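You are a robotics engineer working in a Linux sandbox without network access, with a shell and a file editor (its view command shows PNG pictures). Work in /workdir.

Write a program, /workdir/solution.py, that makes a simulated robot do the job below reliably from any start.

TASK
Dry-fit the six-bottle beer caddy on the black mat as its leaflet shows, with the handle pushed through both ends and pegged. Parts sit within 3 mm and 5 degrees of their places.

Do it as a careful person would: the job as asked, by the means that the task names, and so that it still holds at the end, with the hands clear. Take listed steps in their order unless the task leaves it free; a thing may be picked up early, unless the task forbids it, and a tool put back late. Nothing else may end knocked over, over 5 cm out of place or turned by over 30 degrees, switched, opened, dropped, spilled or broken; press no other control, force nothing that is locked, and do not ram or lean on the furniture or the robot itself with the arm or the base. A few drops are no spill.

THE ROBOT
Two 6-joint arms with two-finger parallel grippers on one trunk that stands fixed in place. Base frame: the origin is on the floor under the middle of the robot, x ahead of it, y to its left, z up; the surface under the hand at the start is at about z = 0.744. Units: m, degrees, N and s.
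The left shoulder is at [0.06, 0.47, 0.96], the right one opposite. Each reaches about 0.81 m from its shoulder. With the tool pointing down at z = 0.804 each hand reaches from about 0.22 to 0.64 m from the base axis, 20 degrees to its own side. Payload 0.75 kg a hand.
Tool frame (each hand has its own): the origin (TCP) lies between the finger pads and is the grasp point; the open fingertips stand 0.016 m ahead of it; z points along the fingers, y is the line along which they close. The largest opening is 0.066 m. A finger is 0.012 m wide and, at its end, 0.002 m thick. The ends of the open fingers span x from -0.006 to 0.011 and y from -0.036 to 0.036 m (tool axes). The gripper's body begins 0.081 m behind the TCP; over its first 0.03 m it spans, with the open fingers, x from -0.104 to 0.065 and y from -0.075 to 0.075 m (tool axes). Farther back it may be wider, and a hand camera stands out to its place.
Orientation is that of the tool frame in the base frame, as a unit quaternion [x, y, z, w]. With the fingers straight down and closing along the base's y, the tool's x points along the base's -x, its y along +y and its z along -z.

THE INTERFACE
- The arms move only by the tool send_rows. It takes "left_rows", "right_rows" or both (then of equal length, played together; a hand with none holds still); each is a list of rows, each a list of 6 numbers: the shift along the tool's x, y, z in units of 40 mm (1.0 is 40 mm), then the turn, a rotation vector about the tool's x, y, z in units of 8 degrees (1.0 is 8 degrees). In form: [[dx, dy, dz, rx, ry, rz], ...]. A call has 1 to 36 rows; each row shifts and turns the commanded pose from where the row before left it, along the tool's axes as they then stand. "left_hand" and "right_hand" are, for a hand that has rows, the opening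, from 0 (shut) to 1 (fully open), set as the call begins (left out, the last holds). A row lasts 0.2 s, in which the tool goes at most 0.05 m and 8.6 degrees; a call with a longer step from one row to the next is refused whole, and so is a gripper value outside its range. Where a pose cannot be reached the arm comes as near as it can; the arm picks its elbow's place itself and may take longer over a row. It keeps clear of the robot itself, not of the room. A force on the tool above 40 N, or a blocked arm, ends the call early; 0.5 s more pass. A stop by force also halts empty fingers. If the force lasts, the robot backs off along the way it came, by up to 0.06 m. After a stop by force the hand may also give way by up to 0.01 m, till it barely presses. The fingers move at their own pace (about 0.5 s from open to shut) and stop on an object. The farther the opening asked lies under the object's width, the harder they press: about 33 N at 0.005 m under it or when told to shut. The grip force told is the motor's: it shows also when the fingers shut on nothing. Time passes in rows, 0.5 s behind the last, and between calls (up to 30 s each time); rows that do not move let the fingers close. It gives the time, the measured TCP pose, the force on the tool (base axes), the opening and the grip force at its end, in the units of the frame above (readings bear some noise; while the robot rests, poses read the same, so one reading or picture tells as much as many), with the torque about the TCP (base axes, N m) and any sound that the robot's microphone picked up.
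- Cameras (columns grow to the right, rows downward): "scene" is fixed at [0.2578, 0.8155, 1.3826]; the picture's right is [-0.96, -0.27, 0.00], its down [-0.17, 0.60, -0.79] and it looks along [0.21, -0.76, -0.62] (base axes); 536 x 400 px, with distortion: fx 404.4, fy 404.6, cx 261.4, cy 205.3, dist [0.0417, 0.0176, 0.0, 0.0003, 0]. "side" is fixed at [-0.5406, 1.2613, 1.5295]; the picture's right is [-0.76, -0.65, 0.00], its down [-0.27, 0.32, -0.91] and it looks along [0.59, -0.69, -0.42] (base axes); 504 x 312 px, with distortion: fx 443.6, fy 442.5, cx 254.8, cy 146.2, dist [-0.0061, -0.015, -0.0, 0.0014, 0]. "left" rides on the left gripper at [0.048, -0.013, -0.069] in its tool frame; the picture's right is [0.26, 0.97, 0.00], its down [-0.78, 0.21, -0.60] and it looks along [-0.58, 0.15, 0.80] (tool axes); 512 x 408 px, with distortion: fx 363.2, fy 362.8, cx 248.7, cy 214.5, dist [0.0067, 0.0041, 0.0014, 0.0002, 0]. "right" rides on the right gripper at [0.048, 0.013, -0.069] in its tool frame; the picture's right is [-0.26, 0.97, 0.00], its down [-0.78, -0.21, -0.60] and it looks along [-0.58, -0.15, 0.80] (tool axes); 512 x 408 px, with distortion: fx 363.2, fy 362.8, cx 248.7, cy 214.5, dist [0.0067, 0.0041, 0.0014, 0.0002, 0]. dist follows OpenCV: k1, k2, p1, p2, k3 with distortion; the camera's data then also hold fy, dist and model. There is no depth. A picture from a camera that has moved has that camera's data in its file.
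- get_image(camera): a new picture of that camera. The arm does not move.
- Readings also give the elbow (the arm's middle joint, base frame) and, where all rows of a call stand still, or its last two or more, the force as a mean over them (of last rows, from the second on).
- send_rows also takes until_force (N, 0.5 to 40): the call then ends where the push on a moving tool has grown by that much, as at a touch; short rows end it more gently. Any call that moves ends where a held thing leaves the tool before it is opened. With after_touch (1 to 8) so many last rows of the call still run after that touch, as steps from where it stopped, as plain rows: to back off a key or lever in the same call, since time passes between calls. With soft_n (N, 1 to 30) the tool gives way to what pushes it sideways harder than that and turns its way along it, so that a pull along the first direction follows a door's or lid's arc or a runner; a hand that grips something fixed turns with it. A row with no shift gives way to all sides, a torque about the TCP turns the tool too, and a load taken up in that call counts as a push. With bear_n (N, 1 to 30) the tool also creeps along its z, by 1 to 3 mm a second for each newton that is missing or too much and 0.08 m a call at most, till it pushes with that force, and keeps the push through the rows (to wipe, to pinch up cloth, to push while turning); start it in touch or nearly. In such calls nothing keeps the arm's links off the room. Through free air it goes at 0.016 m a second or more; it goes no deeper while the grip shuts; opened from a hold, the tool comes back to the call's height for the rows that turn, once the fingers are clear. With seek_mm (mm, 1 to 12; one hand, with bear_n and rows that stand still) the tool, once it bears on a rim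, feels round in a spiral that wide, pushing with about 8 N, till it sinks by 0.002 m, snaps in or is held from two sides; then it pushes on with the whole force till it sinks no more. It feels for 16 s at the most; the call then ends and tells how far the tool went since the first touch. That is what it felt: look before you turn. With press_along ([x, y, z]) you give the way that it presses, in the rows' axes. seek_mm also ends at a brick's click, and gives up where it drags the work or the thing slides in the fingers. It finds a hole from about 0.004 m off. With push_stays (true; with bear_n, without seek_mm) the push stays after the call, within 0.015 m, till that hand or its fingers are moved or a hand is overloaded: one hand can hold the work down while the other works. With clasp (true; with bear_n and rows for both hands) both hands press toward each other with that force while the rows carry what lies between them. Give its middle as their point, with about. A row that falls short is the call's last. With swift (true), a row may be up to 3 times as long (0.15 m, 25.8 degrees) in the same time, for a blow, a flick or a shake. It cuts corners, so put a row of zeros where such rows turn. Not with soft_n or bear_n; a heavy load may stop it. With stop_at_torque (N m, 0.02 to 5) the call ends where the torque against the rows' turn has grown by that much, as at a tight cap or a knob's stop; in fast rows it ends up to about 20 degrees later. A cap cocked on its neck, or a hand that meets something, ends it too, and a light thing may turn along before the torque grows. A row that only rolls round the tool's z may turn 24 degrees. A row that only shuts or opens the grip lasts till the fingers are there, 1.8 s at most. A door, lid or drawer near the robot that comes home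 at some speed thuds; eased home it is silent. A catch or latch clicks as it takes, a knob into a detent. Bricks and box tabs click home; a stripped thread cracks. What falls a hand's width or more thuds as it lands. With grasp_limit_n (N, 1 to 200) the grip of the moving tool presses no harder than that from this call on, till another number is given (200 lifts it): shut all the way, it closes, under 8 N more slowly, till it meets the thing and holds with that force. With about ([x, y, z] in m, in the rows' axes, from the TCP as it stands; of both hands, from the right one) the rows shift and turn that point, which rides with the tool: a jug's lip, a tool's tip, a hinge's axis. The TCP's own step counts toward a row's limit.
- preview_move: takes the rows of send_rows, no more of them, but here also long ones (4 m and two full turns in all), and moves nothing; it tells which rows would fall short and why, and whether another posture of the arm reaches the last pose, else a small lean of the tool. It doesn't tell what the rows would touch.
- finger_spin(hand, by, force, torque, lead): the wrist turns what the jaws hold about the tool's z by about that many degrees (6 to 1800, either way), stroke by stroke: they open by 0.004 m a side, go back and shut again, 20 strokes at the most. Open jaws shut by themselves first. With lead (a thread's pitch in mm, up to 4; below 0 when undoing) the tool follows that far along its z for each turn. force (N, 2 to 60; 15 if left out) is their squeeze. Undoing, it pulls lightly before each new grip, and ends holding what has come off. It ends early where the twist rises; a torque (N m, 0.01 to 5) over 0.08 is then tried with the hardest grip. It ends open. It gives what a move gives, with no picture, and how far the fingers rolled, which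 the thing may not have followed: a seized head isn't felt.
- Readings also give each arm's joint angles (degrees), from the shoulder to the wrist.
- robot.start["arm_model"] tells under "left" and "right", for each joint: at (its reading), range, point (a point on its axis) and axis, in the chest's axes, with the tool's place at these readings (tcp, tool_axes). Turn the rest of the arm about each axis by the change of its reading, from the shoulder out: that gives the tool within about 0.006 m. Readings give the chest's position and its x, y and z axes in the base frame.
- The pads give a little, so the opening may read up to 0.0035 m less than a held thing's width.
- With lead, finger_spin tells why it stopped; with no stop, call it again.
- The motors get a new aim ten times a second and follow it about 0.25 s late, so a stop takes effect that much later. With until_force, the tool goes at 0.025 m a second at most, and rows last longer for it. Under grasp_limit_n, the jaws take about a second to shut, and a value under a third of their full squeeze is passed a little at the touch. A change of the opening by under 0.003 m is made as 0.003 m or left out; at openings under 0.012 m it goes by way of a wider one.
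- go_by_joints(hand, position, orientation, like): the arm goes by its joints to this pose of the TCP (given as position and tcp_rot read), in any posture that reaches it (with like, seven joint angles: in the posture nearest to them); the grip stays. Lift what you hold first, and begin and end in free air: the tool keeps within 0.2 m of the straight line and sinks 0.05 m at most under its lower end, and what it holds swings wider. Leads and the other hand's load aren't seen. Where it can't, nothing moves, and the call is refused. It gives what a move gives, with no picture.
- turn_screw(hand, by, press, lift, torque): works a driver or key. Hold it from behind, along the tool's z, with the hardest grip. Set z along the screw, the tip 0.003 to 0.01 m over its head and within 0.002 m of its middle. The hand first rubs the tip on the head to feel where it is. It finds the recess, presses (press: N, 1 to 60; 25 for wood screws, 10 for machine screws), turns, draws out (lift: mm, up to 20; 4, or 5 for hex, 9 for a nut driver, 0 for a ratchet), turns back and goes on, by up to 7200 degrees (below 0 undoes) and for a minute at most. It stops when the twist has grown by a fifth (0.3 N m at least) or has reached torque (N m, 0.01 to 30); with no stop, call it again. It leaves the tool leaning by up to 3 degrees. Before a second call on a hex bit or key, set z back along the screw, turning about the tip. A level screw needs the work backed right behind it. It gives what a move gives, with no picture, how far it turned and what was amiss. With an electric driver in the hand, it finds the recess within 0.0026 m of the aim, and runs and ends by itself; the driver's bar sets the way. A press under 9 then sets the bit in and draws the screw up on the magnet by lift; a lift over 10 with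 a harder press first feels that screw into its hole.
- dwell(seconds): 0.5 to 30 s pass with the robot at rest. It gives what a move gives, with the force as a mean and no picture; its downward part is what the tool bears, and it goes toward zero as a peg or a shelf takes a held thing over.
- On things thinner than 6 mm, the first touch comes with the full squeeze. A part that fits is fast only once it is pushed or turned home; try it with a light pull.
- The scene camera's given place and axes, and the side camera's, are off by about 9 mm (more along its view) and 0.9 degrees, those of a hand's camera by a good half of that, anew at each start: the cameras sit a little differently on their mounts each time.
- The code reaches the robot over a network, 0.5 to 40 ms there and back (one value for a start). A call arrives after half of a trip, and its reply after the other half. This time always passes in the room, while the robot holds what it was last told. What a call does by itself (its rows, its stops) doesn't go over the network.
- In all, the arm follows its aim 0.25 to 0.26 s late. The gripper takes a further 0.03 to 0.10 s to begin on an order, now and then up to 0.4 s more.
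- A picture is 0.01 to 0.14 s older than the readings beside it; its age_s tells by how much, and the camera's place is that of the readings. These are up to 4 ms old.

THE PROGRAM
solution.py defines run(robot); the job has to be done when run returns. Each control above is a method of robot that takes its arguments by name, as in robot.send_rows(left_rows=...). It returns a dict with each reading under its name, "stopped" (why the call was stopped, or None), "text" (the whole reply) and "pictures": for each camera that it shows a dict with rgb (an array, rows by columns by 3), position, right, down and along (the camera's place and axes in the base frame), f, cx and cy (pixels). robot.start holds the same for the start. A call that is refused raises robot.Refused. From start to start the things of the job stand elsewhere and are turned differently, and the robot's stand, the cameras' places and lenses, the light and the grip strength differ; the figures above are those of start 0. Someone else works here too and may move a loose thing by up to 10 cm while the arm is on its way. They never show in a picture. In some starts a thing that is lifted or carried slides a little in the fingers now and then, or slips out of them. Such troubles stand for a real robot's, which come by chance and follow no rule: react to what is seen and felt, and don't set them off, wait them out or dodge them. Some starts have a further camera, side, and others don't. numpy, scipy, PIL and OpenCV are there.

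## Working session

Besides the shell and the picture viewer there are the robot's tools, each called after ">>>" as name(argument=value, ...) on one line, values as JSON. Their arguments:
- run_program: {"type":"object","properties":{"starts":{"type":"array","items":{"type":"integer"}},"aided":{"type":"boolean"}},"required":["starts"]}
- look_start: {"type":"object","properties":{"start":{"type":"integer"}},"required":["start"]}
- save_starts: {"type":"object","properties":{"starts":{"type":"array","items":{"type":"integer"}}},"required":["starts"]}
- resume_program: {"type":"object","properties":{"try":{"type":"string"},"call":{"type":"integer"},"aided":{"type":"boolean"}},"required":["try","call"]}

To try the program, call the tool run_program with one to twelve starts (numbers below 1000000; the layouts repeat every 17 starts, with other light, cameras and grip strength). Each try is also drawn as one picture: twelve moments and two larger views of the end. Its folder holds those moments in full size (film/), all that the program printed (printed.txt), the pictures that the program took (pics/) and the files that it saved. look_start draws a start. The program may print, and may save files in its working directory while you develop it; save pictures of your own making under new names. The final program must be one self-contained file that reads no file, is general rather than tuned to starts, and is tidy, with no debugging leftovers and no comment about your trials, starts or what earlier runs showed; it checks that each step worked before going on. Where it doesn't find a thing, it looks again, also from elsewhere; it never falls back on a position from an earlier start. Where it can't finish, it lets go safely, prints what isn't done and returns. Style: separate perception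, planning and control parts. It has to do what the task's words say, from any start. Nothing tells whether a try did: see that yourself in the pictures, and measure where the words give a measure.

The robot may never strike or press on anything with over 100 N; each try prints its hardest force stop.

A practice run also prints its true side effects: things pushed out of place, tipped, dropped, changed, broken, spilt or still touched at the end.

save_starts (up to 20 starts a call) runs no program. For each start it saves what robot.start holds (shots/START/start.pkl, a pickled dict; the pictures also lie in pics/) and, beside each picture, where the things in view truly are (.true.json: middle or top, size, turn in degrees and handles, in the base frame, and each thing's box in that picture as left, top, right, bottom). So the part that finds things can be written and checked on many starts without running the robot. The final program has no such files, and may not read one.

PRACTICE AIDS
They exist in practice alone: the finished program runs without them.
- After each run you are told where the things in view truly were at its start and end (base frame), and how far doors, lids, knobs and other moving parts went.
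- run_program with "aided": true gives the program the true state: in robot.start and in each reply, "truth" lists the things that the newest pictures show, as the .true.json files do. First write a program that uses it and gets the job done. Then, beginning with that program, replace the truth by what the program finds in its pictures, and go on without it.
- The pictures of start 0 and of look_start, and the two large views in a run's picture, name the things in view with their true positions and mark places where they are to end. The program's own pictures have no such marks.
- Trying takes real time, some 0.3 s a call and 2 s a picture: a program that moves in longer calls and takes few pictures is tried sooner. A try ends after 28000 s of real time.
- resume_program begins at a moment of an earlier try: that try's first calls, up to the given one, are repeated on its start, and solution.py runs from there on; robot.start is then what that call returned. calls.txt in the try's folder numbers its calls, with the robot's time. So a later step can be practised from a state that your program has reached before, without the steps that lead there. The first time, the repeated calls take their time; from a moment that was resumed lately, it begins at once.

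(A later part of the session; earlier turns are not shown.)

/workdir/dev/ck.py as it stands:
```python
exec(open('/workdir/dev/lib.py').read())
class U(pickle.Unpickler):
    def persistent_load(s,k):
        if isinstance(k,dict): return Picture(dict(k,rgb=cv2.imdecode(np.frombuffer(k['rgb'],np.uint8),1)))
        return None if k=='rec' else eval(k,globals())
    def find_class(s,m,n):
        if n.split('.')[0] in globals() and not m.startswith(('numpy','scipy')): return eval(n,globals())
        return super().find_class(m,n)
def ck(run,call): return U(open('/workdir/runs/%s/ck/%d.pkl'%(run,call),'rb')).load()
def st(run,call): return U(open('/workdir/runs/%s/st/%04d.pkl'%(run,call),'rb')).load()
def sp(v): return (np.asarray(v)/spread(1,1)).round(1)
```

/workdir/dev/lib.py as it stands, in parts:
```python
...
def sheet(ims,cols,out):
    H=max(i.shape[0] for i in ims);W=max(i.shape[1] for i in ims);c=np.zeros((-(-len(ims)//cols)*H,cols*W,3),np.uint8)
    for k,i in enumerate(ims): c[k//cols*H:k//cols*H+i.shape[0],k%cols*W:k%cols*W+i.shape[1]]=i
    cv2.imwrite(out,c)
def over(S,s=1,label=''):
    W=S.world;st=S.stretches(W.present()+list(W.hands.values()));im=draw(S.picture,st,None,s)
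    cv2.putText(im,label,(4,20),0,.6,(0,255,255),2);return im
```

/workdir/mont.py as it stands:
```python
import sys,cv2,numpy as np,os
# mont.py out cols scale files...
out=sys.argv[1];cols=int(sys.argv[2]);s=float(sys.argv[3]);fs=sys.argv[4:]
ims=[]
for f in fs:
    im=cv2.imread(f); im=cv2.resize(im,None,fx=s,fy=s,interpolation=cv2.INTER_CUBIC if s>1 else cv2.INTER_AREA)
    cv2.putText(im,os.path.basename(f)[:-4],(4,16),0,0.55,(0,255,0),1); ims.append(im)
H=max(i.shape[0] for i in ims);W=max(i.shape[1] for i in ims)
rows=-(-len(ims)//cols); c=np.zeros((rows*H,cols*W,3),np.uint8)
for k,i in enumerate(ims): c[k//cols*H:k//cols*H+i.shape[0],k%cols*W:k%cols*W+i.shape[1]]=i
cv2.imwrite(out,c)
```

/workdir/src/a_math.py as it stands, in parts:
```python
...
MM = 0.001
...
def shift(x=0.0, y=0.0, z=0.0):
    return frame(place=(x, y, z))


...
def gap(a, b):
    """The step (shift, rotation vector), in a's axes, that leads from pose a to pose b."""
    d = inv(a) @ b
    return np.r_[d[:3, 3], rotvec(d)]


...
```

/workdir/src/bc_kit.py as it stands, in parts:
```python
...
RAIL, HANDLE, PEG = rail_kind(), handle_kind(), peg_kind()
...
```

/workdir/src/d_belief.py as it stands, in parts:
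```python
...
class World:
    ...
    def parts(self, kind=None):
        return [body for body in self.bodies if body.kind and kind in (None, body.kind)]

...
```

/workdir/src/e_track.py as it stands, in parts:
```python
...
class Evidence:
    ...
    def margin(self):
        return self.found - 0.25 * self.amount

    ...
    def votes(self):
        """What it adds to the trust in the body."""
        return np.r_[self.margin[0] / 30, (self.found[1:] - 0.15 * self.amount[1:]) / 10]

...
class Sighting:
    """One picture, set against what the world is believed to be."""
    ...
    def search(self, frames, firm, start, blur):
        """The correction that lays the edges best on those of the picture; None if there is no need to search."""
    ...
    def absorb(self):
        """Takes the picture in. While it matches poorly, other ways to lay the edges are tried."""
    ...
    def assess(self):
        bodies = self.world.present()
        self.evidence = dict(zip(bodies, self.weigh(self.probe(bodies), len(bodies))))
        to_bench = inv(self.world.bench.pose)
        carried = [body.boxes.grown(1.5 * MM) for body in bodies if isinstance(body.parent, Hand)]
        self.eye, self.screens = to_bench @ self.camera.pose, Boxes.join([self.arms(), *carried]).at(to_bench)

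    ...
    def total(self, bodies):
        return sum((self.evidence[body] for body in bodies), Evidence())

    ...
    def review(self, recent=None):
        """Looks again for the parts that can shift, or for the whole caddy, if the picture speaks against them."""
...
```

```bash
cd /workdir && cat > dev/t_h2.py <<'E'
exec(open('/workdir/dev/ck.py').read())
run=sys.argv[1]
ims=[]
for c in map(int,sys.argv[2:]):
    W,name,pic,recent=st(run,c)
    h=W.parts(HANDLE)[0];v0=h.value.copy()
    S=Sighting(W,name,pic);ims.append(over(S,3,'%d before'%c));S.absorb();ims.append(over(S,3,'absorbed'))
    def show(t): 
        e=S.evidence[h];print(c,t,sp(gap(v0,h.value)),'amount',e.amount.round(),'found',e.found.round(),'votes',e.votes.round(1),'total margin %.0f found %.0f'%(S.total(S.evidence).margin[0],S.total(S.evidence).found[0]))
    show('absorbed')
    v=h.value.copy()
    for dx in (-4,-2,2,4,6):
        h.value=v@shift(x=dx*MM);S.assess();show('dx %d'%dx)
    h.value=v;S.assess()
    S.review(recent);show('reviewed');ims.append(over(S,3,'reviewed'))
sheet([i[500:900,300:750] for i in ims],3,'/workdir/v/a.png')
E
python3 dev/t_h2.py 040_start136 657 659
```

```text
657 absorbed [ 0.6 -0.2 -0.  -0.3 -0.  -0.1] amount [268.  23. 214.  31.] found [196.  -4. 192.   7.] votes [ 4.3 -0.7 16.   0.3] total margin 770 found 1334
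657 dx -4 [-3.4 -0.2 -0.  -0.3 -0.  -0.1] amount [282.  24. 227.  31.] found [227.   9. 201.  16.] votes [ 5.2  0.5 16.7  1.2] total margin 794 found 1357
657 dx -2 [-1.4 -0.2 -0.  -0.3 -0.  -0.1] amount [271.  23. 216.  31.] found [216.   8. 192.  16.] votes [ 5.   0.4 16.   1.2] total margin 786 found 1347
657 dx 2 [ 2.6 -0.2 -0.  -0.3 -0.  -0.1] amount [266.  22. 212.  31.] found [217.   2. 203.  12.] votes [ 5.  -0.2 17.2  0.7] total margin 794 found 1360
657 dx 4 [ 4.6 -0.2 -0.  -0.3 -0.  -0.1] amount [261.  22. 208.  31.] found [200.   1. 191.   9.] votes [ 4.5 -0.3 16.   0.4] total margin 771 found 1344
657 dx 6 [ 6.6 -0.2 -0.  -0.3 -0.  -0.1] amount [235.  12. 203.  20.] found [184.  -1. 181.   3.] votes [ 4.2 -0.3 15.1  0. ] total margin 761 found 1327
657 reviewed [ 5.7 -0.3 -0.5 -1.3  0.3  0. ] amount [264.  21. 211.  31.] found [236.  10. 203.  23.] votes [ 5.7  0.7 17.1  1.8] total margin 805 found 1378
659 absorbed [-0.1  0.1  0.1 -0.4  0.   0.1] amount [260.  23. 206.  31.] found [192.  -4. 189.   7.] votes [ 4.2 -0.8 15.8  0.2] total margin 796 found 1356
659 dx -4 [-4.1  0.1  0.1 -0.4  0.   0.1] amount [281.  24. 226.  31.] found [210.  -0. 204.   7.] votes [ 4.7 -0.4 17.   0.2] total margin 806 found 1370
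659 dx -2 [-2.1  0.1  0.1 -0.4  0.   0.1] amount [270.  23. 216.  31.] found [212.  -4. 210.   6.] votes [ 4.8 -0.8 17.8  0.2] total margin 810 found 1371
659 dx 2 [ 1.9  0.1  0.1 -0.4  0.   0.1] amount [271.  22. 217.  31.] found [225.   3. 207.  14.] votes [ 5.2 -0.  17.5  1. ] total margin 831 found 1396
659 dx 4 [ 3.9  0.1  0.1 -0.4  0.   0.1] amount [261.  22. 207.  31.] found [208.   1. 197.   9.] votes [ 4.7 -0.2 16.6  0.5] total margin 804 found 1375
659 dx 6 [ 5.9  0.1  0.1 -0.4  0.   0.1] amount [255.  21. 203.  31.] found [210.   7. 190.  13.] votes [ 4.9  0.4 16.   0.9] total margin 812 found 1383
659 reviewed [ 6.  -0.2  0.7 -2.7  1.   0. ] amount [222.  11. 191.  20.] found [215.  11. 183.  22.] votes [ 5.3  0.9 15.4  1.9] total margin 825 found 1388
```

View /workdir/v/a.png

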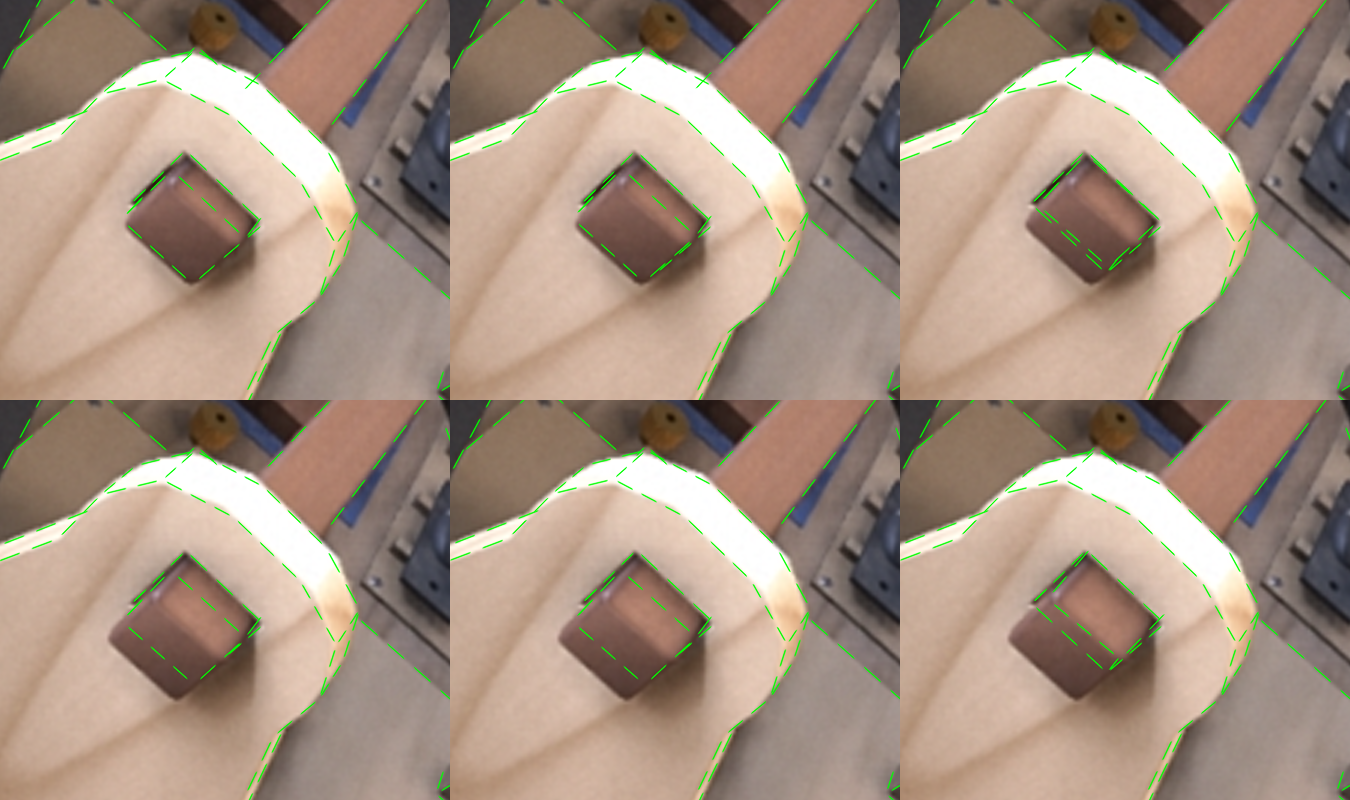

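```bash
cd /workdir && grep -n "inhand" dev/trace.py; grep -n "def dump" -A12 dev/trace.py | head -40; cat > dev/t_reg.py <<'E'
# regains of held parts in the logs
import sys,re,glob
for f in sorted(glob.glob('/workdir/runs/0[34]*/log.txt')):
    if f.split('/')[-2][:3]<'033': continue
    L=open(f).read().splitlines();last={}
    for i,l in enumerate(L):
        m=re.search(r'inhand (\[[^\]]*\])',l)
        if 'take ->' in l: prev=None
        if m:
            names=[re.search(r"\('(\w+)', (\w+)",x).groups() for x in L[max(i-4,0):i] if 'regain ->' in x and x.split()[0]==l.split()[0]]
            held=[x for x in L[:i] if ' take ' in x and 'cost' in x][-1:]
            held=held[0].split()[3] if held else None
            for n,ok in names:
                if n==held: print(f.split('/')[-2],l.split()[0],n,ok,prev,'->',m.group(1))
            prev=m.group(1)
E
python3 dev/t_reg.py | sed 's/  */ /g' | awk '{print}' | head -90
```

```text
46:    return name+' '+ev(S)+''.join(' | inhand %s'%inhand(p) for p in held)
47:def inhand(p):
61:wrap(Handling,'take',_take,lambda H,r,h:r and inhand(H.part))
87:def dump(obj,path,keep=None):
88-    os.makedirs(os.path.dirname(path),exist_ok=True)
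89-    known={id(Hand.Joints):'Hand.Joints'}
90-    for k,v in list(globals().items()):
91-        if isinstance(v,(Kind,Shape)) and k.isupper() or isinstance(v,type) and v.__module__==Kind.__module__: known[id(v)]=k
92-        if isinstance(v,Kind) and k.isupper():
93-            known[id(v.shape)]=k+'.shape'
94-            for i,p in enumerate(v.places): known[id(p)]='%s.places[%d]'%(k,i)
95-    for i,v in enumerate(RACKS): known[id(v)]='RACKS[%d]'%i
96-    class P(pickle.Pickler):
97-        def persistent_id(s,o):
98-            if isinstance(o,Rec): return 'rec'
99-            if id(o) in known: return known[id(o)]
033_start105 402 pale_slat2 False [ -38. -0. 116.8 -99.2 -1.3 -149.6] -> [ -38.1 -0. 117. -99.3 -1.2 -149.6]
033_start105 578 handle0 True [-2.6 0.5 0.9 -1.4 -1.7 -1.8] -> [ 0.3 0.1 -0.6 -0.6 -1.2 -0.5]
033_start106 649 handle0 True [-4. -0. 3.5 -0.6 1.5 1.8] -> [-1.7 -0. 2.9 -1.5 0.3 1.4]
033_start106 684 handle0 True [ 2.2 1. -3.2 3.4 0.6 -0.8] -> [ 2.9 0. -1.4 1.6 -1.5 -4.1]
033_start106 699 handle0 True [-6.1 0.4 5.1 3.7 -2.4 -5.5] -> [-5.5 0.7 4.4 4.9 -2. -5. ]
033_start106 703 handle0 True [-7.4 1.6 7.7 0.1 -3.1 0. ] -> [-5.7 0.1 5.2 0.8 -2.4 -2. ]
033_start106 716 handle0 True [ 0.5 -0.4 1.3 -0.4 -3.1 0.1] -> [ 2.9 -0.9 -8.2 -1.5 -4.5 0.2]
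033_start107 582 handle0 True [ 0.9 -0.1 0.6 -0.4 -0. -0.5] -> [-0.8 -2.4 3.2 -0.4 -0.4 -0.6]
033_start107 582 handle0 True [ 0.9 -0.1 0.6 -0.4 -0. -0.5] -> [-0.8 -2.4 3.2 -0.4 -0.4 -0.6]
033_start108 333 pale_slat1 True [-1.7 0.1 1.3 0.6 0.5 -0.4] -> [-3.1 0.6 -1.5 1.8 2. 0.1]
033_start108 504 top_rail0 True [-0.8 0.2 -0.9 1.2 -0.1 0.6] -> [-0.3 0. -1. 1. -0.3 0.5]
033_start108 669 handle0 True [-1.9 0.1 0.6 1. 1.4 1.7] -> [-2.8 -0.1 0.7 0.1 1.4 0.1]
033_start108 671 handle0 False [-2.8 -0.1 0.7 0.1 1.4 0.1] -> [ 2.6 -0. -3.8 -0.4 0.6 0.6]
034_start103 292 pale_slat1 False [ 0.1 0. -1.6 1.6 -0.4 -0.5] -> [ 0.3 -0. -1.7 1.2 -0.3 -0.6]
035_start112 235 short_divider1 True [-2.2 -0.1 58.9 1.6 75.5 2.2] -> [ 2.4 2.1 52. -0.7 75.5 -0.5]
035_start112 423 red_slat1 False [-0.4 -0.2 0.5 -0.7 -0.8 0.7] -> [-0.4 -0.2 0.7 -1. -0.9 1. ]
035_start112 617 top_rail0 True [ 0.6 0. -0.4 0.1 -0. -0.3] -> [ 0.8 -0. -0.5 -0.2 -0.3 -0. ]
035_start112 623 top_rail0 False [-0.5 -0. -0.8 0. -0.3 -0.5] -> [ 0.4 -1. 0.2 -0.3 -0.4 -0.4]
035_start112 896 peg1 True [ 0.4 -0. -0.2 0.4 -0.5 -0.8] -> [ 0.3 0.2 1.2 -0.4 -3.1 0.4]
035_start114 285 pale_slat0 False [ -40. -0. 136.8 -160.8 0.8 79.2] -> [ -40. -0. 136.8 -160.8 0.8 79.2]
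035_start114 336 pale_slat1 False [-0.3 0.1 0.8 -0.3 -1.2 -0.3] -> [-0.5 0.1 0.5 -0.4 -1.9 -0.4]
035_start116 291 short_divider0 True [ -11.4 -0. 96.8 -156.7 -1. 86.1] -> [ -14. -1.4 107.1 -156.8 -3.5 85.1]
035_start116 302 short_divider0 False [-9.7 0.2 -8.6 0. 3.1 -0.8] -> [-8.3 0.1 -9.5 0.2 2.8 -0.4]
035_start116 313 short_divider0 True [-8.5 0.1 -9.7 0. 3.2 -0.7] -> [-9.4 -0.3 -9.1 -0.5 9.9 -0.5]
035_start116 319 short_divider0 True [-9.7 0.5 -7.9 -1.4 11.6 -1.8] -> [ -9.4 0.1 -10.2 0.3 9.7 -1. ]
035_start116 322 short_divider0 False [ -9.4 0.1 -10.2 0.3 9.7 -1. ] -> [ -9. -0.1 -10.6 0.2 10.5 -0.8]
035_start116 327 short_divider0 False [ -9. -0.1 -10.6 0.2 10.5 -0.8] -> [ -8.6 -0.2 -11.6 0.1 10.5 -0.7]
035_start116 332 short_divider0 False [ -8.6 -0.2 -11.6 0.1 10.5 -0.7] -> [ -8.6 -0.3 -11.8 0.1 10.5 -0.7]
035_start116 373 short_divider0 False [-7.6 -0.7 -7.9 3.9 22.3 0.4] -> [-7.6 -0.7 -7.9 3.9 22.3 0.4]
035_start116 381 short_divider0 False [-7.3 0.2 -8.6 1.6 19.5 -0.8] -> [-7.3 0.2 -8.5 1.5 19.4 -0.9]
035_start116 383 short_divider0 False [-7.3 0.2 -8.5 1.5 19.4 -0.9] -> [-7.2 0.2 -8.5 1.4 19.4 -0.8]
035_start116 388 short_divider0 False [-9. 0.5 -7.8 0.1 19.8 -0.5] -> [-8.8 0.5 -7.8 0.4 22.7 -0.4]
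035_start116 394 short_divider0 False [-9.4 0.4 -7.3 -0.1 24.6 -0.1] -> [-8.3 0.4 -7.6 -0.1 24.7 0.2]
035_start116 483 short_divider0 True [-8.9 0. -6.7 0.5 35.6 -0.3] -> [ -8.2 -0.1 -10.6 -0.7 39.3 -2. ]
035_start116 518 short_divider0 False None -> [-29.3 -0. 110.6 -0.9 135.8 0.5]
035_start116 528 short_divider0 False None -> [ 0.8 -0. -1.3 -0.7 -1.4 -0.5]
035_start116 534 short_divider0 False [ 1.5 -0. 0.4 -0. -1.9 -0.2] -> [ 1.6 -0. 0.3 -0. -1.9 -0.3]
035_start116 538 short_divider0 False [ 1.6 -0. 0.3 -0. -1.9 -0.3] -> [ 1.6 -0. 0.3 0.1 -1.6 -0.3]
035_start116 539 short_divider0 False [ 1.6 -0. 0.3 0.1 -1.6 -0.3] -> [ 1.5 0. 0.3 0.1 -1.5 -0.3]
035_start116 567 short_divider0 False [ 0.8 0. 1.5 0.2 -2.3 -0.1] -> [ 0.8 0. 1.5 0.3 -2.3 -0.1]
035_start116 599 short_divider0 True [2.8 0.1 2.8 0. 1.6 0.1] -> [1.2 0.2 2.4 0.1 5.4 0.6]
035_start116 732 short_divider0 False [ 2.6 0. 1.5 0.5 20. 0. ] -> [ 2.8 0.1 1.5 0.5 19.9 -0.2]
035_start116 734 short_divider0 False [ 2.8 0.1 1.5 0.5 19.9 -0.2] -> [ 2.7 0.1 1.5 0.5 19.9 -0.1]
035_start116 738 short_divider0 False [ 2.7 0.2 1.7 0.1 20.3 -0.2] -> [ 2.7 0.2 1.7 0.1 20.3 -0.2]
035_start116 740 short_divider0 False [ 2.7 0.2 1.7 0.1 20.3 -0.2] -> [ 2.7 0.2 1.7 0.2 20.3 -0.3]
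035_start116 759 short_divider0 False [ 3.1 0.2 1.4 0.1 24.1 -0.3] -> [ 3.1 0.2 1.4 0.1 24.1 -0.4]
035_start116 773 short_divider0 False [ 3.7 0.3 1. 1.2 25.8 -0.1] -> [ 3.7 0.3 1. 1.1 25.8 -0.1]
035_start116 779 short_divider0 True [ 3.5 0.3 1.6 0.3 27.2 -0.6] -> [ 2.7 -0.2 2.9 -0.2 27.8 -1. ]
035_start116 817 short_divider0 True [ 3.9 -0. 1.9 0.1 35.2 -0. ] -> [ 3.2 -0.4 1.3 -0.6 36.3 -0.9]
035_start116 858 short_divider0 True [ 4.4 0.1 1.8 1.3 42.8 -0.6] -> [ 4.2 -0.5 -1.1 -0.2 43.1 -0.2]
035_start116 895 short_divider0 False [ 4.5 -0.1 2. -0. 46.8 0.4] -> [ 4.6 -0.1 2. -0. 46.8 0.4]
035_start116 897 short_divider0 False [ 4.6 -0.1 2. -0. 46.8 0.4] -> [ 4.6 -0.1 2. -0. 46.8 0.4]
035_start116 954 short_divider0 True [ 0.2 0.1 -0.3 0.6 -0.4 -0.5] -> [ 8.7 -0.2 5.3 3.9 4. 0.3]
035_start116 956 short_divider0 True [ 8.7 -0.2 5.3 3.9 4. 0.3] -> [-0.6 0.3 0.8 1.4 -0.3 -0.4]
035_start116 1002 short_divider0 False [ 0.6 0.9 0.3 1.6 5.4 -0.2] -> [0.6 1.2 1.6 1. 5.5 0.4]
035_start116 1020 short_divider0 False [ 1.1 1. 2. 0.6 6.6 -0.5] -> [0.7 0.8 1.8 0.2 5.4 0.8]
035_start117 230 short_divider1 True [-25.9 -0.3 94.5 1.2 60.7 1.7] -> [-19.9 3.2 83.9 -1.8 57.7 0.4]
035_start117 286 pale_slat0 True [ 0.1 0. 2. 0.5 -0.7 -0.1] -> [-0.4 0.4 3.3 1.1 0.6 0.4]
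035_start117 633 peg0 True [ 0.1 0.1 -0.2 -0.3 -0.2 0.2] -> [-2.3 2.2 -0.9 2.1 1. -2.7]
035_start117 634 peg0 False [-2.3 2.2 -0.9 2.1 1. -2.7] -> [-2. 3.9 0.6 1.3 1.1 -2.2]
035_start118 760 peg1 True [ 1.8 0. -0.4 0.2 -0.9 -0.5] -> [ 1.3 -0.1 0.2 -0.1 -3.9 -0. ]
035_start119 423 pale_slat2 False [-53. 0.1 134.7 100.2 -0.8 149.1] -> [-53. 0.1 134.7 100.2 -0.8 149.1]
035_start119 547 handle0 True [-0. 0.9 -0.3 0.2 -0.2 -0.1] -> [ 1.1 0.1 -4.2 0.5 0.8 -0.6]
035_start119 714 peg1 False None -> [-0.7 -0. -0. 0.1 0.3 0. ]
037_start120 272 short_divider1 False [-30.3 0.1 68.9 118.4 -4.4 134.5] -> [-30.3 0.1 68.9 118.4 -4.4 134.5]
037_start120 698 peg0 True [-2.1 0. 1. -0. -0.7 -0. ] -> [-0.6 -0.6 -3.2 -1.6 -8. -2.9]
037_start123 201 short_divider1 False [-18.9 -0.1 75.3 -2.8 67.8 2. ] -> [-18.9 -0.1 75.3 -2.8 67.8 2. ]
037_start123 604 peg0 True [-0.7 -0. -0. 0.1 -0.9 -0.1] -> [ 1.4 -0. -2.3 0.1 -2.9 0. ]
037_start123 650 peg1 True [-0.2 -0.2 1.1 0.1 0.9 -0.4] -> [-1.8 0. 1.4 -0.4 -0.5 0.1]
037_start128 235 short_divider0 True [-0.6 0.2 -0.2 -0.5 0.2 0.5] -> [ 0.4 0.1 -1. -0.4 -0.2 0. ]
037_start128 372 pale_slat0 False [ 3.2 -0. 3.2 -0. -1.8 0.6] -> [ 3.6 0.1 2.7 -1.3 -1. 1.2]
037_start128 618 pale_slat2 False [-0.9 0.1 1.6 -0.2 0.1 0.2] -> [-0.9 0. 1.6 -0.3 0.2 0.3]
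037_start128 620 pale_slat2 False [-0.9 0. 1.6 -0.3 0.2 0.3] -> [-0.9 0. 1.6 -0.3 0.2 0.3]
037_start128 670 pale_slat2 True [-0. -0.1 1.2 1. 2. 0.9] -> [-0.4 -0.1 1.3 -1.4 5.5 0.6]
037_start128 688 pale_slat2 True [-0.5 -0.2 1.7 -1.6 11.2 0.5] -> [-0.4 -0.2 2.8 -0.1 14.5 0.7]
037_start128 753 pale_slat2 False [ 1.2 0.7 -4.8 -1.4 16.9 0.5] -> [ 3.5 0.8 -14.4 -1.3 17. 0.9]
037_start128 754 pale_slat2 False [ 3.5 0.8 -14.4 -1.3 17. 0.9] -> [ 3.5 0.8 -14.4 -1.3 17. 0.9]
037_start128 777 pale_slat2 True [-1.2 -0.1 2.3 0.2 16.6 0.8] -> [ 2.1 0.1 3. -2.3 15.1 -0. ]
037_start128 793 pale_slat2 False [-1.5 0.3 1.5 -0.9 16.3 0.3] -> [-1.1 0.5 1.6 -1.7 16.4 0.4]
037_start128 806 pale_slat2 True [-0.7 0.4 0.6 0.1 13.9 -0. ] -> [-2.1 0.3 0.2 3.5 10.6 1.1]
037_start128 811 pale_slat2 True [-2.4 -1.4 5.3 6.6 3.4 0.4] -> [-0.5 0.7 1. 8.8 4.2 0.7]
037_start128 820 pale_slat2 True [ 1.3 1.6 -0.3 12.5 -5.9 1.3] -> [ -1.6 0.8 2.9 13.2 -15.9 1.8]
037_start128 826 pale_slat2 True [ -0.8 0.4 3.5 12.2 -16.5 2.3] -> [ -0.5 0.2 4.5 15.6 -24.5 2.3]
037_start128 837 pale_slat2 False [ 3.5 2.5 -0.8 19.8 -31.9 0.4] -> [-126.4 -2.5 10.8 -139.4 -21. -89.2]
037_start128 838 pale_slat2 False [-126.4 -2.5 10.8 -139.4 -21. -89.2] -> [-126.4 -2.5 10.8 -139.4 -21. -89.2]
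037_start128 841 pale_slat2 False [-126.4 -2.5 10.8 -139.4 -21. -89.2] -> [-126.4 -2.5 10.8 -139.4 -21. -89.2]
037_start128 842 pale_slat2 False [-126.4 -2.5 10.8 -139.4 -21. -89.2] -> [-126.4 -2.5 10.8 -139.4 -21. -89.2]
037_start128 845 pale_slat2 False [-126.4 -2.5 10.8 -139.4 -21. -89.2] -> [-125.8 -2.5 -15.4 -127.8 -23.6 -107.7]
037_start128 846 pale_slat2 False [-125.8 -2.5 -15.4 -127.8 -23.6 -107.7] -> [-125.8 -2.5 -15.4 -127.8 -23.6 -107.7]
037_start128 849 pale_slat2 False [-125.8 -2.5 -15.4 -127.8 -23.6 -107.7] -> [ 138.6 2.5 43.5 15.7 -128.2 18.7]
```

```bash
cd /workdir && grep -n "class Unseen" -A32 src/j_look.py; python3 mont.py v/a.png 3 0.7 runs/040_start141/ov/{0012_right,0014_left,0018_left}.jpg runs/040_start136/ov/{0616_right,0628_right,0621_left}.jpg
```

```text
109:class Unseen:
110-    """The spots of the bench where a lost part may still be."""
111-
112-    def __init__(self, world, last):
113-        self.world = world
114-        x, y = grid(np.arange(-0.3, 0.17, 0.03), np.arange(-0.43, 0.6, 0.03))
115-        above = apply(world.bench.pose, np.c_[x, y, np.full(len(x), 0.4)])
116-        self.things = Boxes.join([TABLE.at(world.bench.pose), *[body.boxes for body in world.present()]])
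117-        drops = np.array([min(self.things.entry(point, point[None] - 0.5 * EZ)[0], 0.8) for point in above])
118-        self.points = above - np.outer(0.5 * drops - 10 * MM, EZ)
119-        self.odds = 1 + 8 * np.exp(-0.5 * (norm((self.points - last)[:, :2]) / 0.1) ** 2)
120-
121-    def shown(self, picture, eye, hand, q):
122-        """Which spots a hand's camera has in plain sight."""
123-        points = local(eye, self.points)
124-        screens = Boxes.join([self.things, *[FINGERS[side].boxes.at(hand.linkage.tool(q) @ shift(y=side * FULL_OPEN / 2)) for side in FINGERS]])
125-        near = picture.inside(picture.project(points), 15) & (points[:, 2] > 0.05) & (norm(points) < 0.55)
126-        near[near] = np.isinf(screens.entry(eye[:3, 3], self.points[near]))
127-        return near
128-
129-    def strike(self, sighting):
130-        if sighting.name in HANDS:
131-            eye, hand = self.world.bench.pose @ sighting.eye, self.world.hands[sighting.name]
132-            q = hand.linkage.joints(eye @ inv(sighting.camera.value))
133-            self.odds[self.shown(sighting.picture, eye, hand, q)] *= 0.15
```

View /workdir/v/a.png

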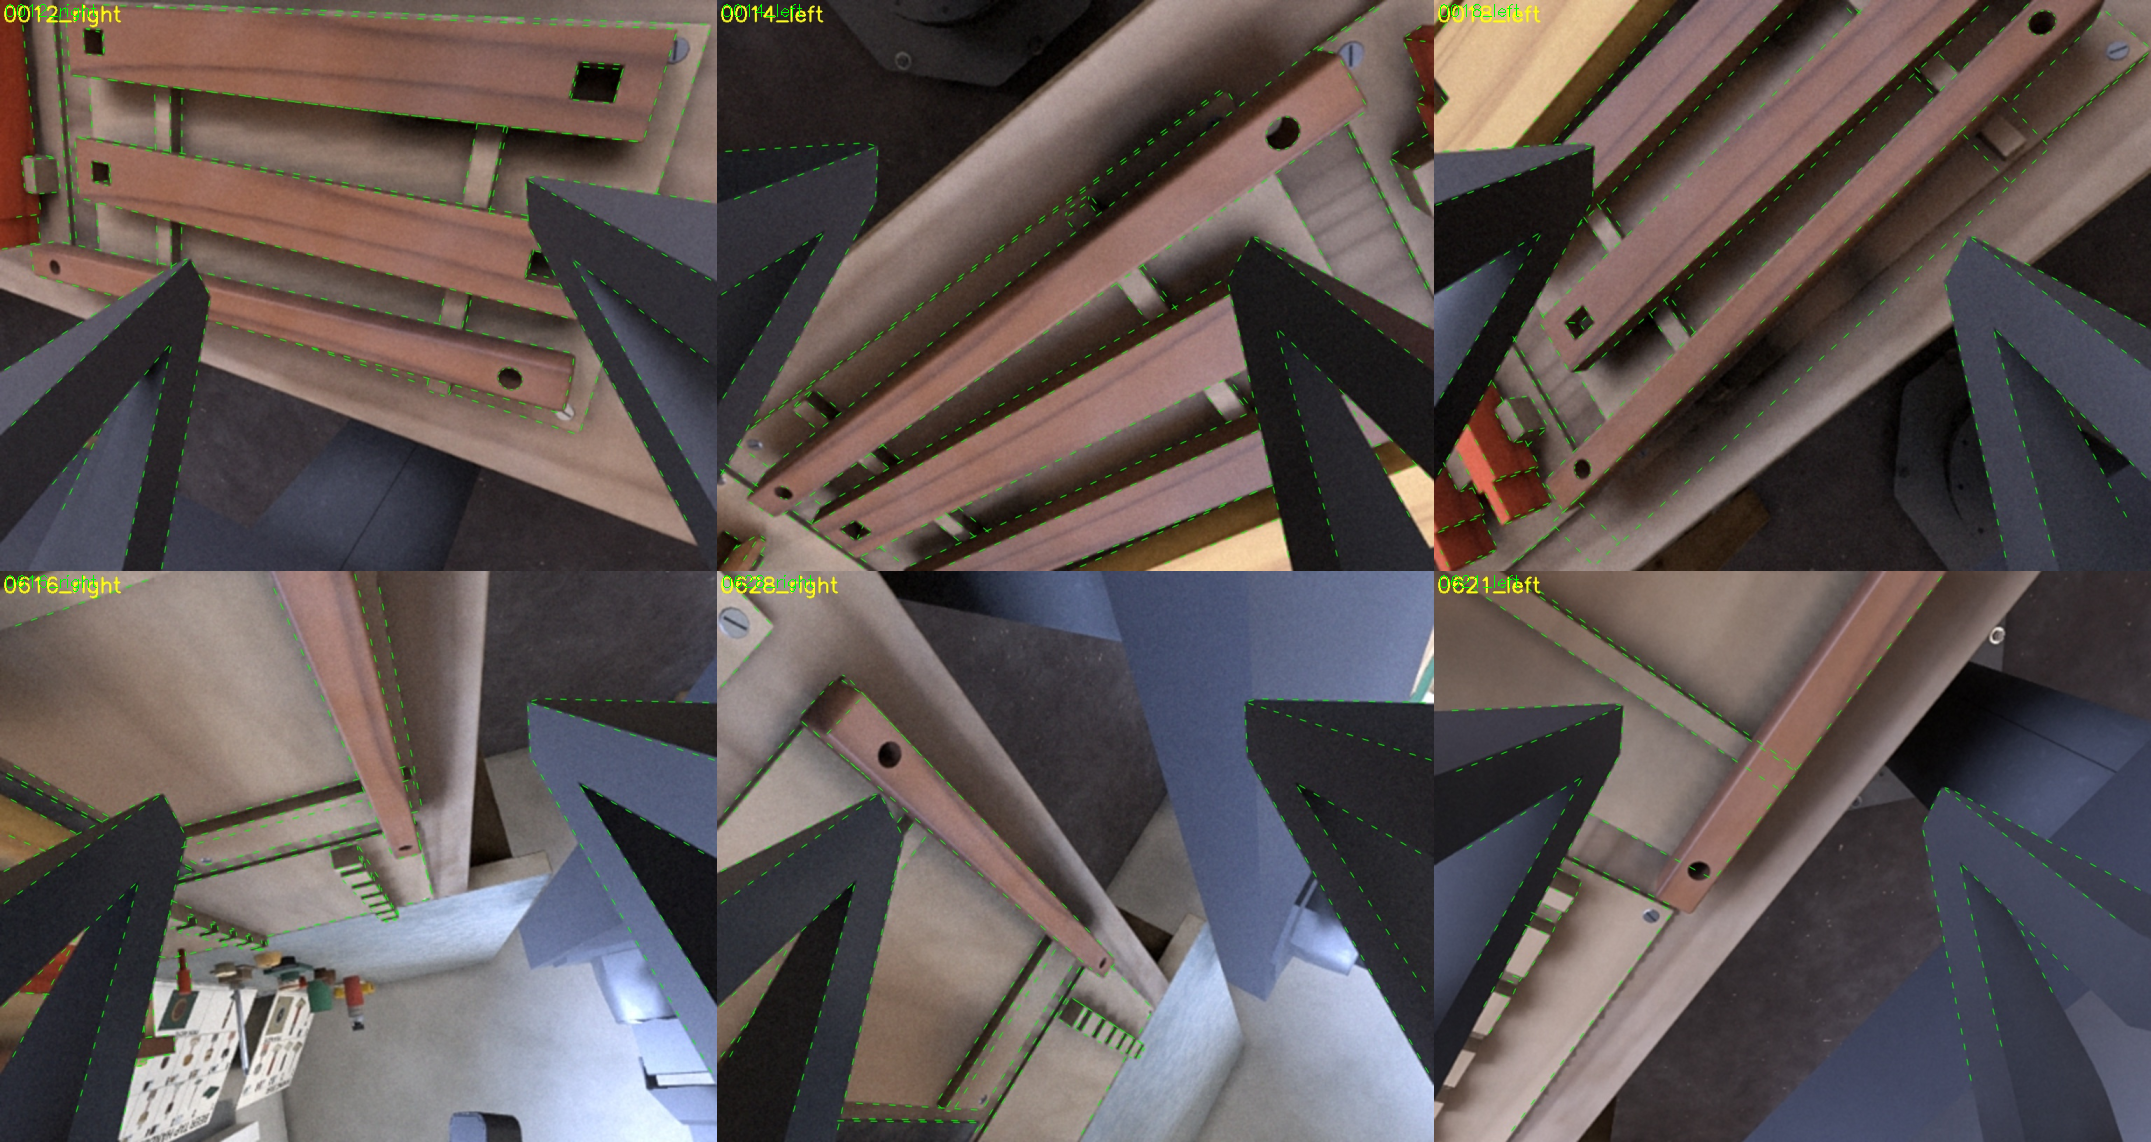

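```bash
cd /workdir && grep -n "Search(" src/*.py dev/trace.py | head -20; grep -n "sightings" src/*.py | grep -v "^src/l_crew" ; grep -n "regain\|back_out\|thrust" dev/trace.py; sed -n 1,60p src/b_shape.py | head -5; grep -n "class Shape" -A48 src/b_shape.py
```

```text
src/n_job.py:54:        Search(self.crew, sightings).run(parts)
src/n_job.py:129:        Search(self.crew).check(part)
src/f_find.py:101:    def __init__(self, world, sightings, refuted=(), near=None):
src/f_find.py:107:                      for each in sightings]
src/f_find.py:108:        self.close = [clue for clue, each in zip(self.clues, sightings) if each.name in HANDS]
src/f_find.py:181:    """The world as the first pictures show it, and the sightings of it."""
src/f_find.py:186:        sightings = [Sighting(world, name, world.pictures[name]) for name in sorted(world.pictures, key=HANDS.__contains__)]
src/f_find.py:187:        for sighting in sightings:
src/f_find.py:191:        for sighting in sightings:
src/f_find.py:193:        support = min(sighting.total(world.present()).support[0] for sighting in sightings if sighting.name in HANDS)
src/f_find.py:194:        tried.append((support, world, sightings))
src/n_job.py:9:        support, world, sightings = first_sight(start)
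src/n_job.py:11:            return world, sightings
src/n_job.py:25:        self.world, self.sightings = first_look(robot)
src/n_job.py:53:        sightings, self.sightings = self.sightings, []
src/n_job.py:54:        Search(self.crew, sightings).run(parts)
src/n_job.py:57:        for sighting in self.sightings:
55:wrap(Sighting,'regain',None,lambda S,r,b,*a:(overlay(S,'%04d_regain'%STATE['rec'].n),nm(b),r)[1:])
67:wrap(Handling,'back_out',lambda H,f:'');wrap(Handling,'put_down',lambda H:'');wrap(Handling,'approach',None,lambda H,r,h:'REPLAN' if r is None else None)
78:    if not np.array_equal(p,b.pose): say('regain slide True',nm(b),sp(gap(p,b.pose)))


# ---------------------------------------------------------------- solids

class Prism:
174:class Shape:
175-    """A solid made of prisms, with the edges that a camera may see of it."""
176-
177-    def __init__(self, prisms, marks=(), rounded=False, boxes=None):
178-        self.prisms = prisms
179-        self.boxes = boxes or Boxes.join([Boxes.around(p) for p in prisms])
180-        largest = [np.argmax(np.prod(self.boxes.halves, 1))]
181-        self.core = Boxes(self.boxes.poses[largest], self.boxes.halves[largest])
182-        edges = np.vstack([p.edges() for p in prisms])
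183-        self.low, self.high = edges[:, :2].min((0, 1)), edges[:, :2].max((0, 1))
184-        self.middle, self.radius = (self.low + self.high) / 2, norm(self.high - self.low) / 2
185-        if len(prisms) > 1:
186-            edges = edges[self.creased(edges)]
187-        self.edges = np.vstack([edges, *marks])
188-        bend = np.sum(self.edges[:, 2] * self.edges[:, 3], 1)
189-        self.soft = (bend > (0.6 if rounded else 0.85)) & (np.arange(len(bend)) < len(edges))
190-        self.plainness = 0.7 if rounded else 1.0  # how much of its outline a picture can be expected to show
191-
192-    def creased(self, edges):
193-        """Tells true edges from the seams between prisms."""
194-        across = np.cross(unit(edges[:, 1] - edges[:, 0]), edges[:, 2])
195-        angle = (np.arange(72) + 0.5)[:, None, None] * 5 * DEG
196-        ring = edges[:, :2].mean(1) + 2e-5 * (np.cos(angle) * edges[:, 2] + np.sin(angle) * across)
197-        filled = np.sum(self.distance(ring.reshape(-1, 3)).reshape(72, -1) < 0, 0)
198-        return (filled != 36) & (filled != 72)
199-
200-    def distance(self, points):
201-        return np.min([p.distance(points) for p in self.prisms], 0)
202-
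203-    def entry(self, eye, points):
204-        ray = points - eye
205-        ray = np.where(np.abs(ray) < 1e-12, 1e-12, ray)
206-        t0, t1 = (self.low - eye) / ray, (self.high - eye) / ray
207-        near = np.maximum(np.minimum(t0, t1).max(1), 0) <= np.minimum(np.maximum(t0, t1).min(1), 1)
208-        out = np.full(len(points), np.inf)
209-        if near.any():
210-            out[near] = np.min([p.entry(eye, points[near]) for p in self.prisms], 0)
211-        return out
212-
213-
214-def mirrored(half):
215-    """An outline from its right half."""
216-    return [*half, *[(-u, v) for u, v in half[::-1] if u != 0]]
217-
218-
219-def oblong(u0, u1, v0, v1):
220-    return [(u0, v0), (u1, v0), (u1, v1), (u0, v1)]
221-
222-
```

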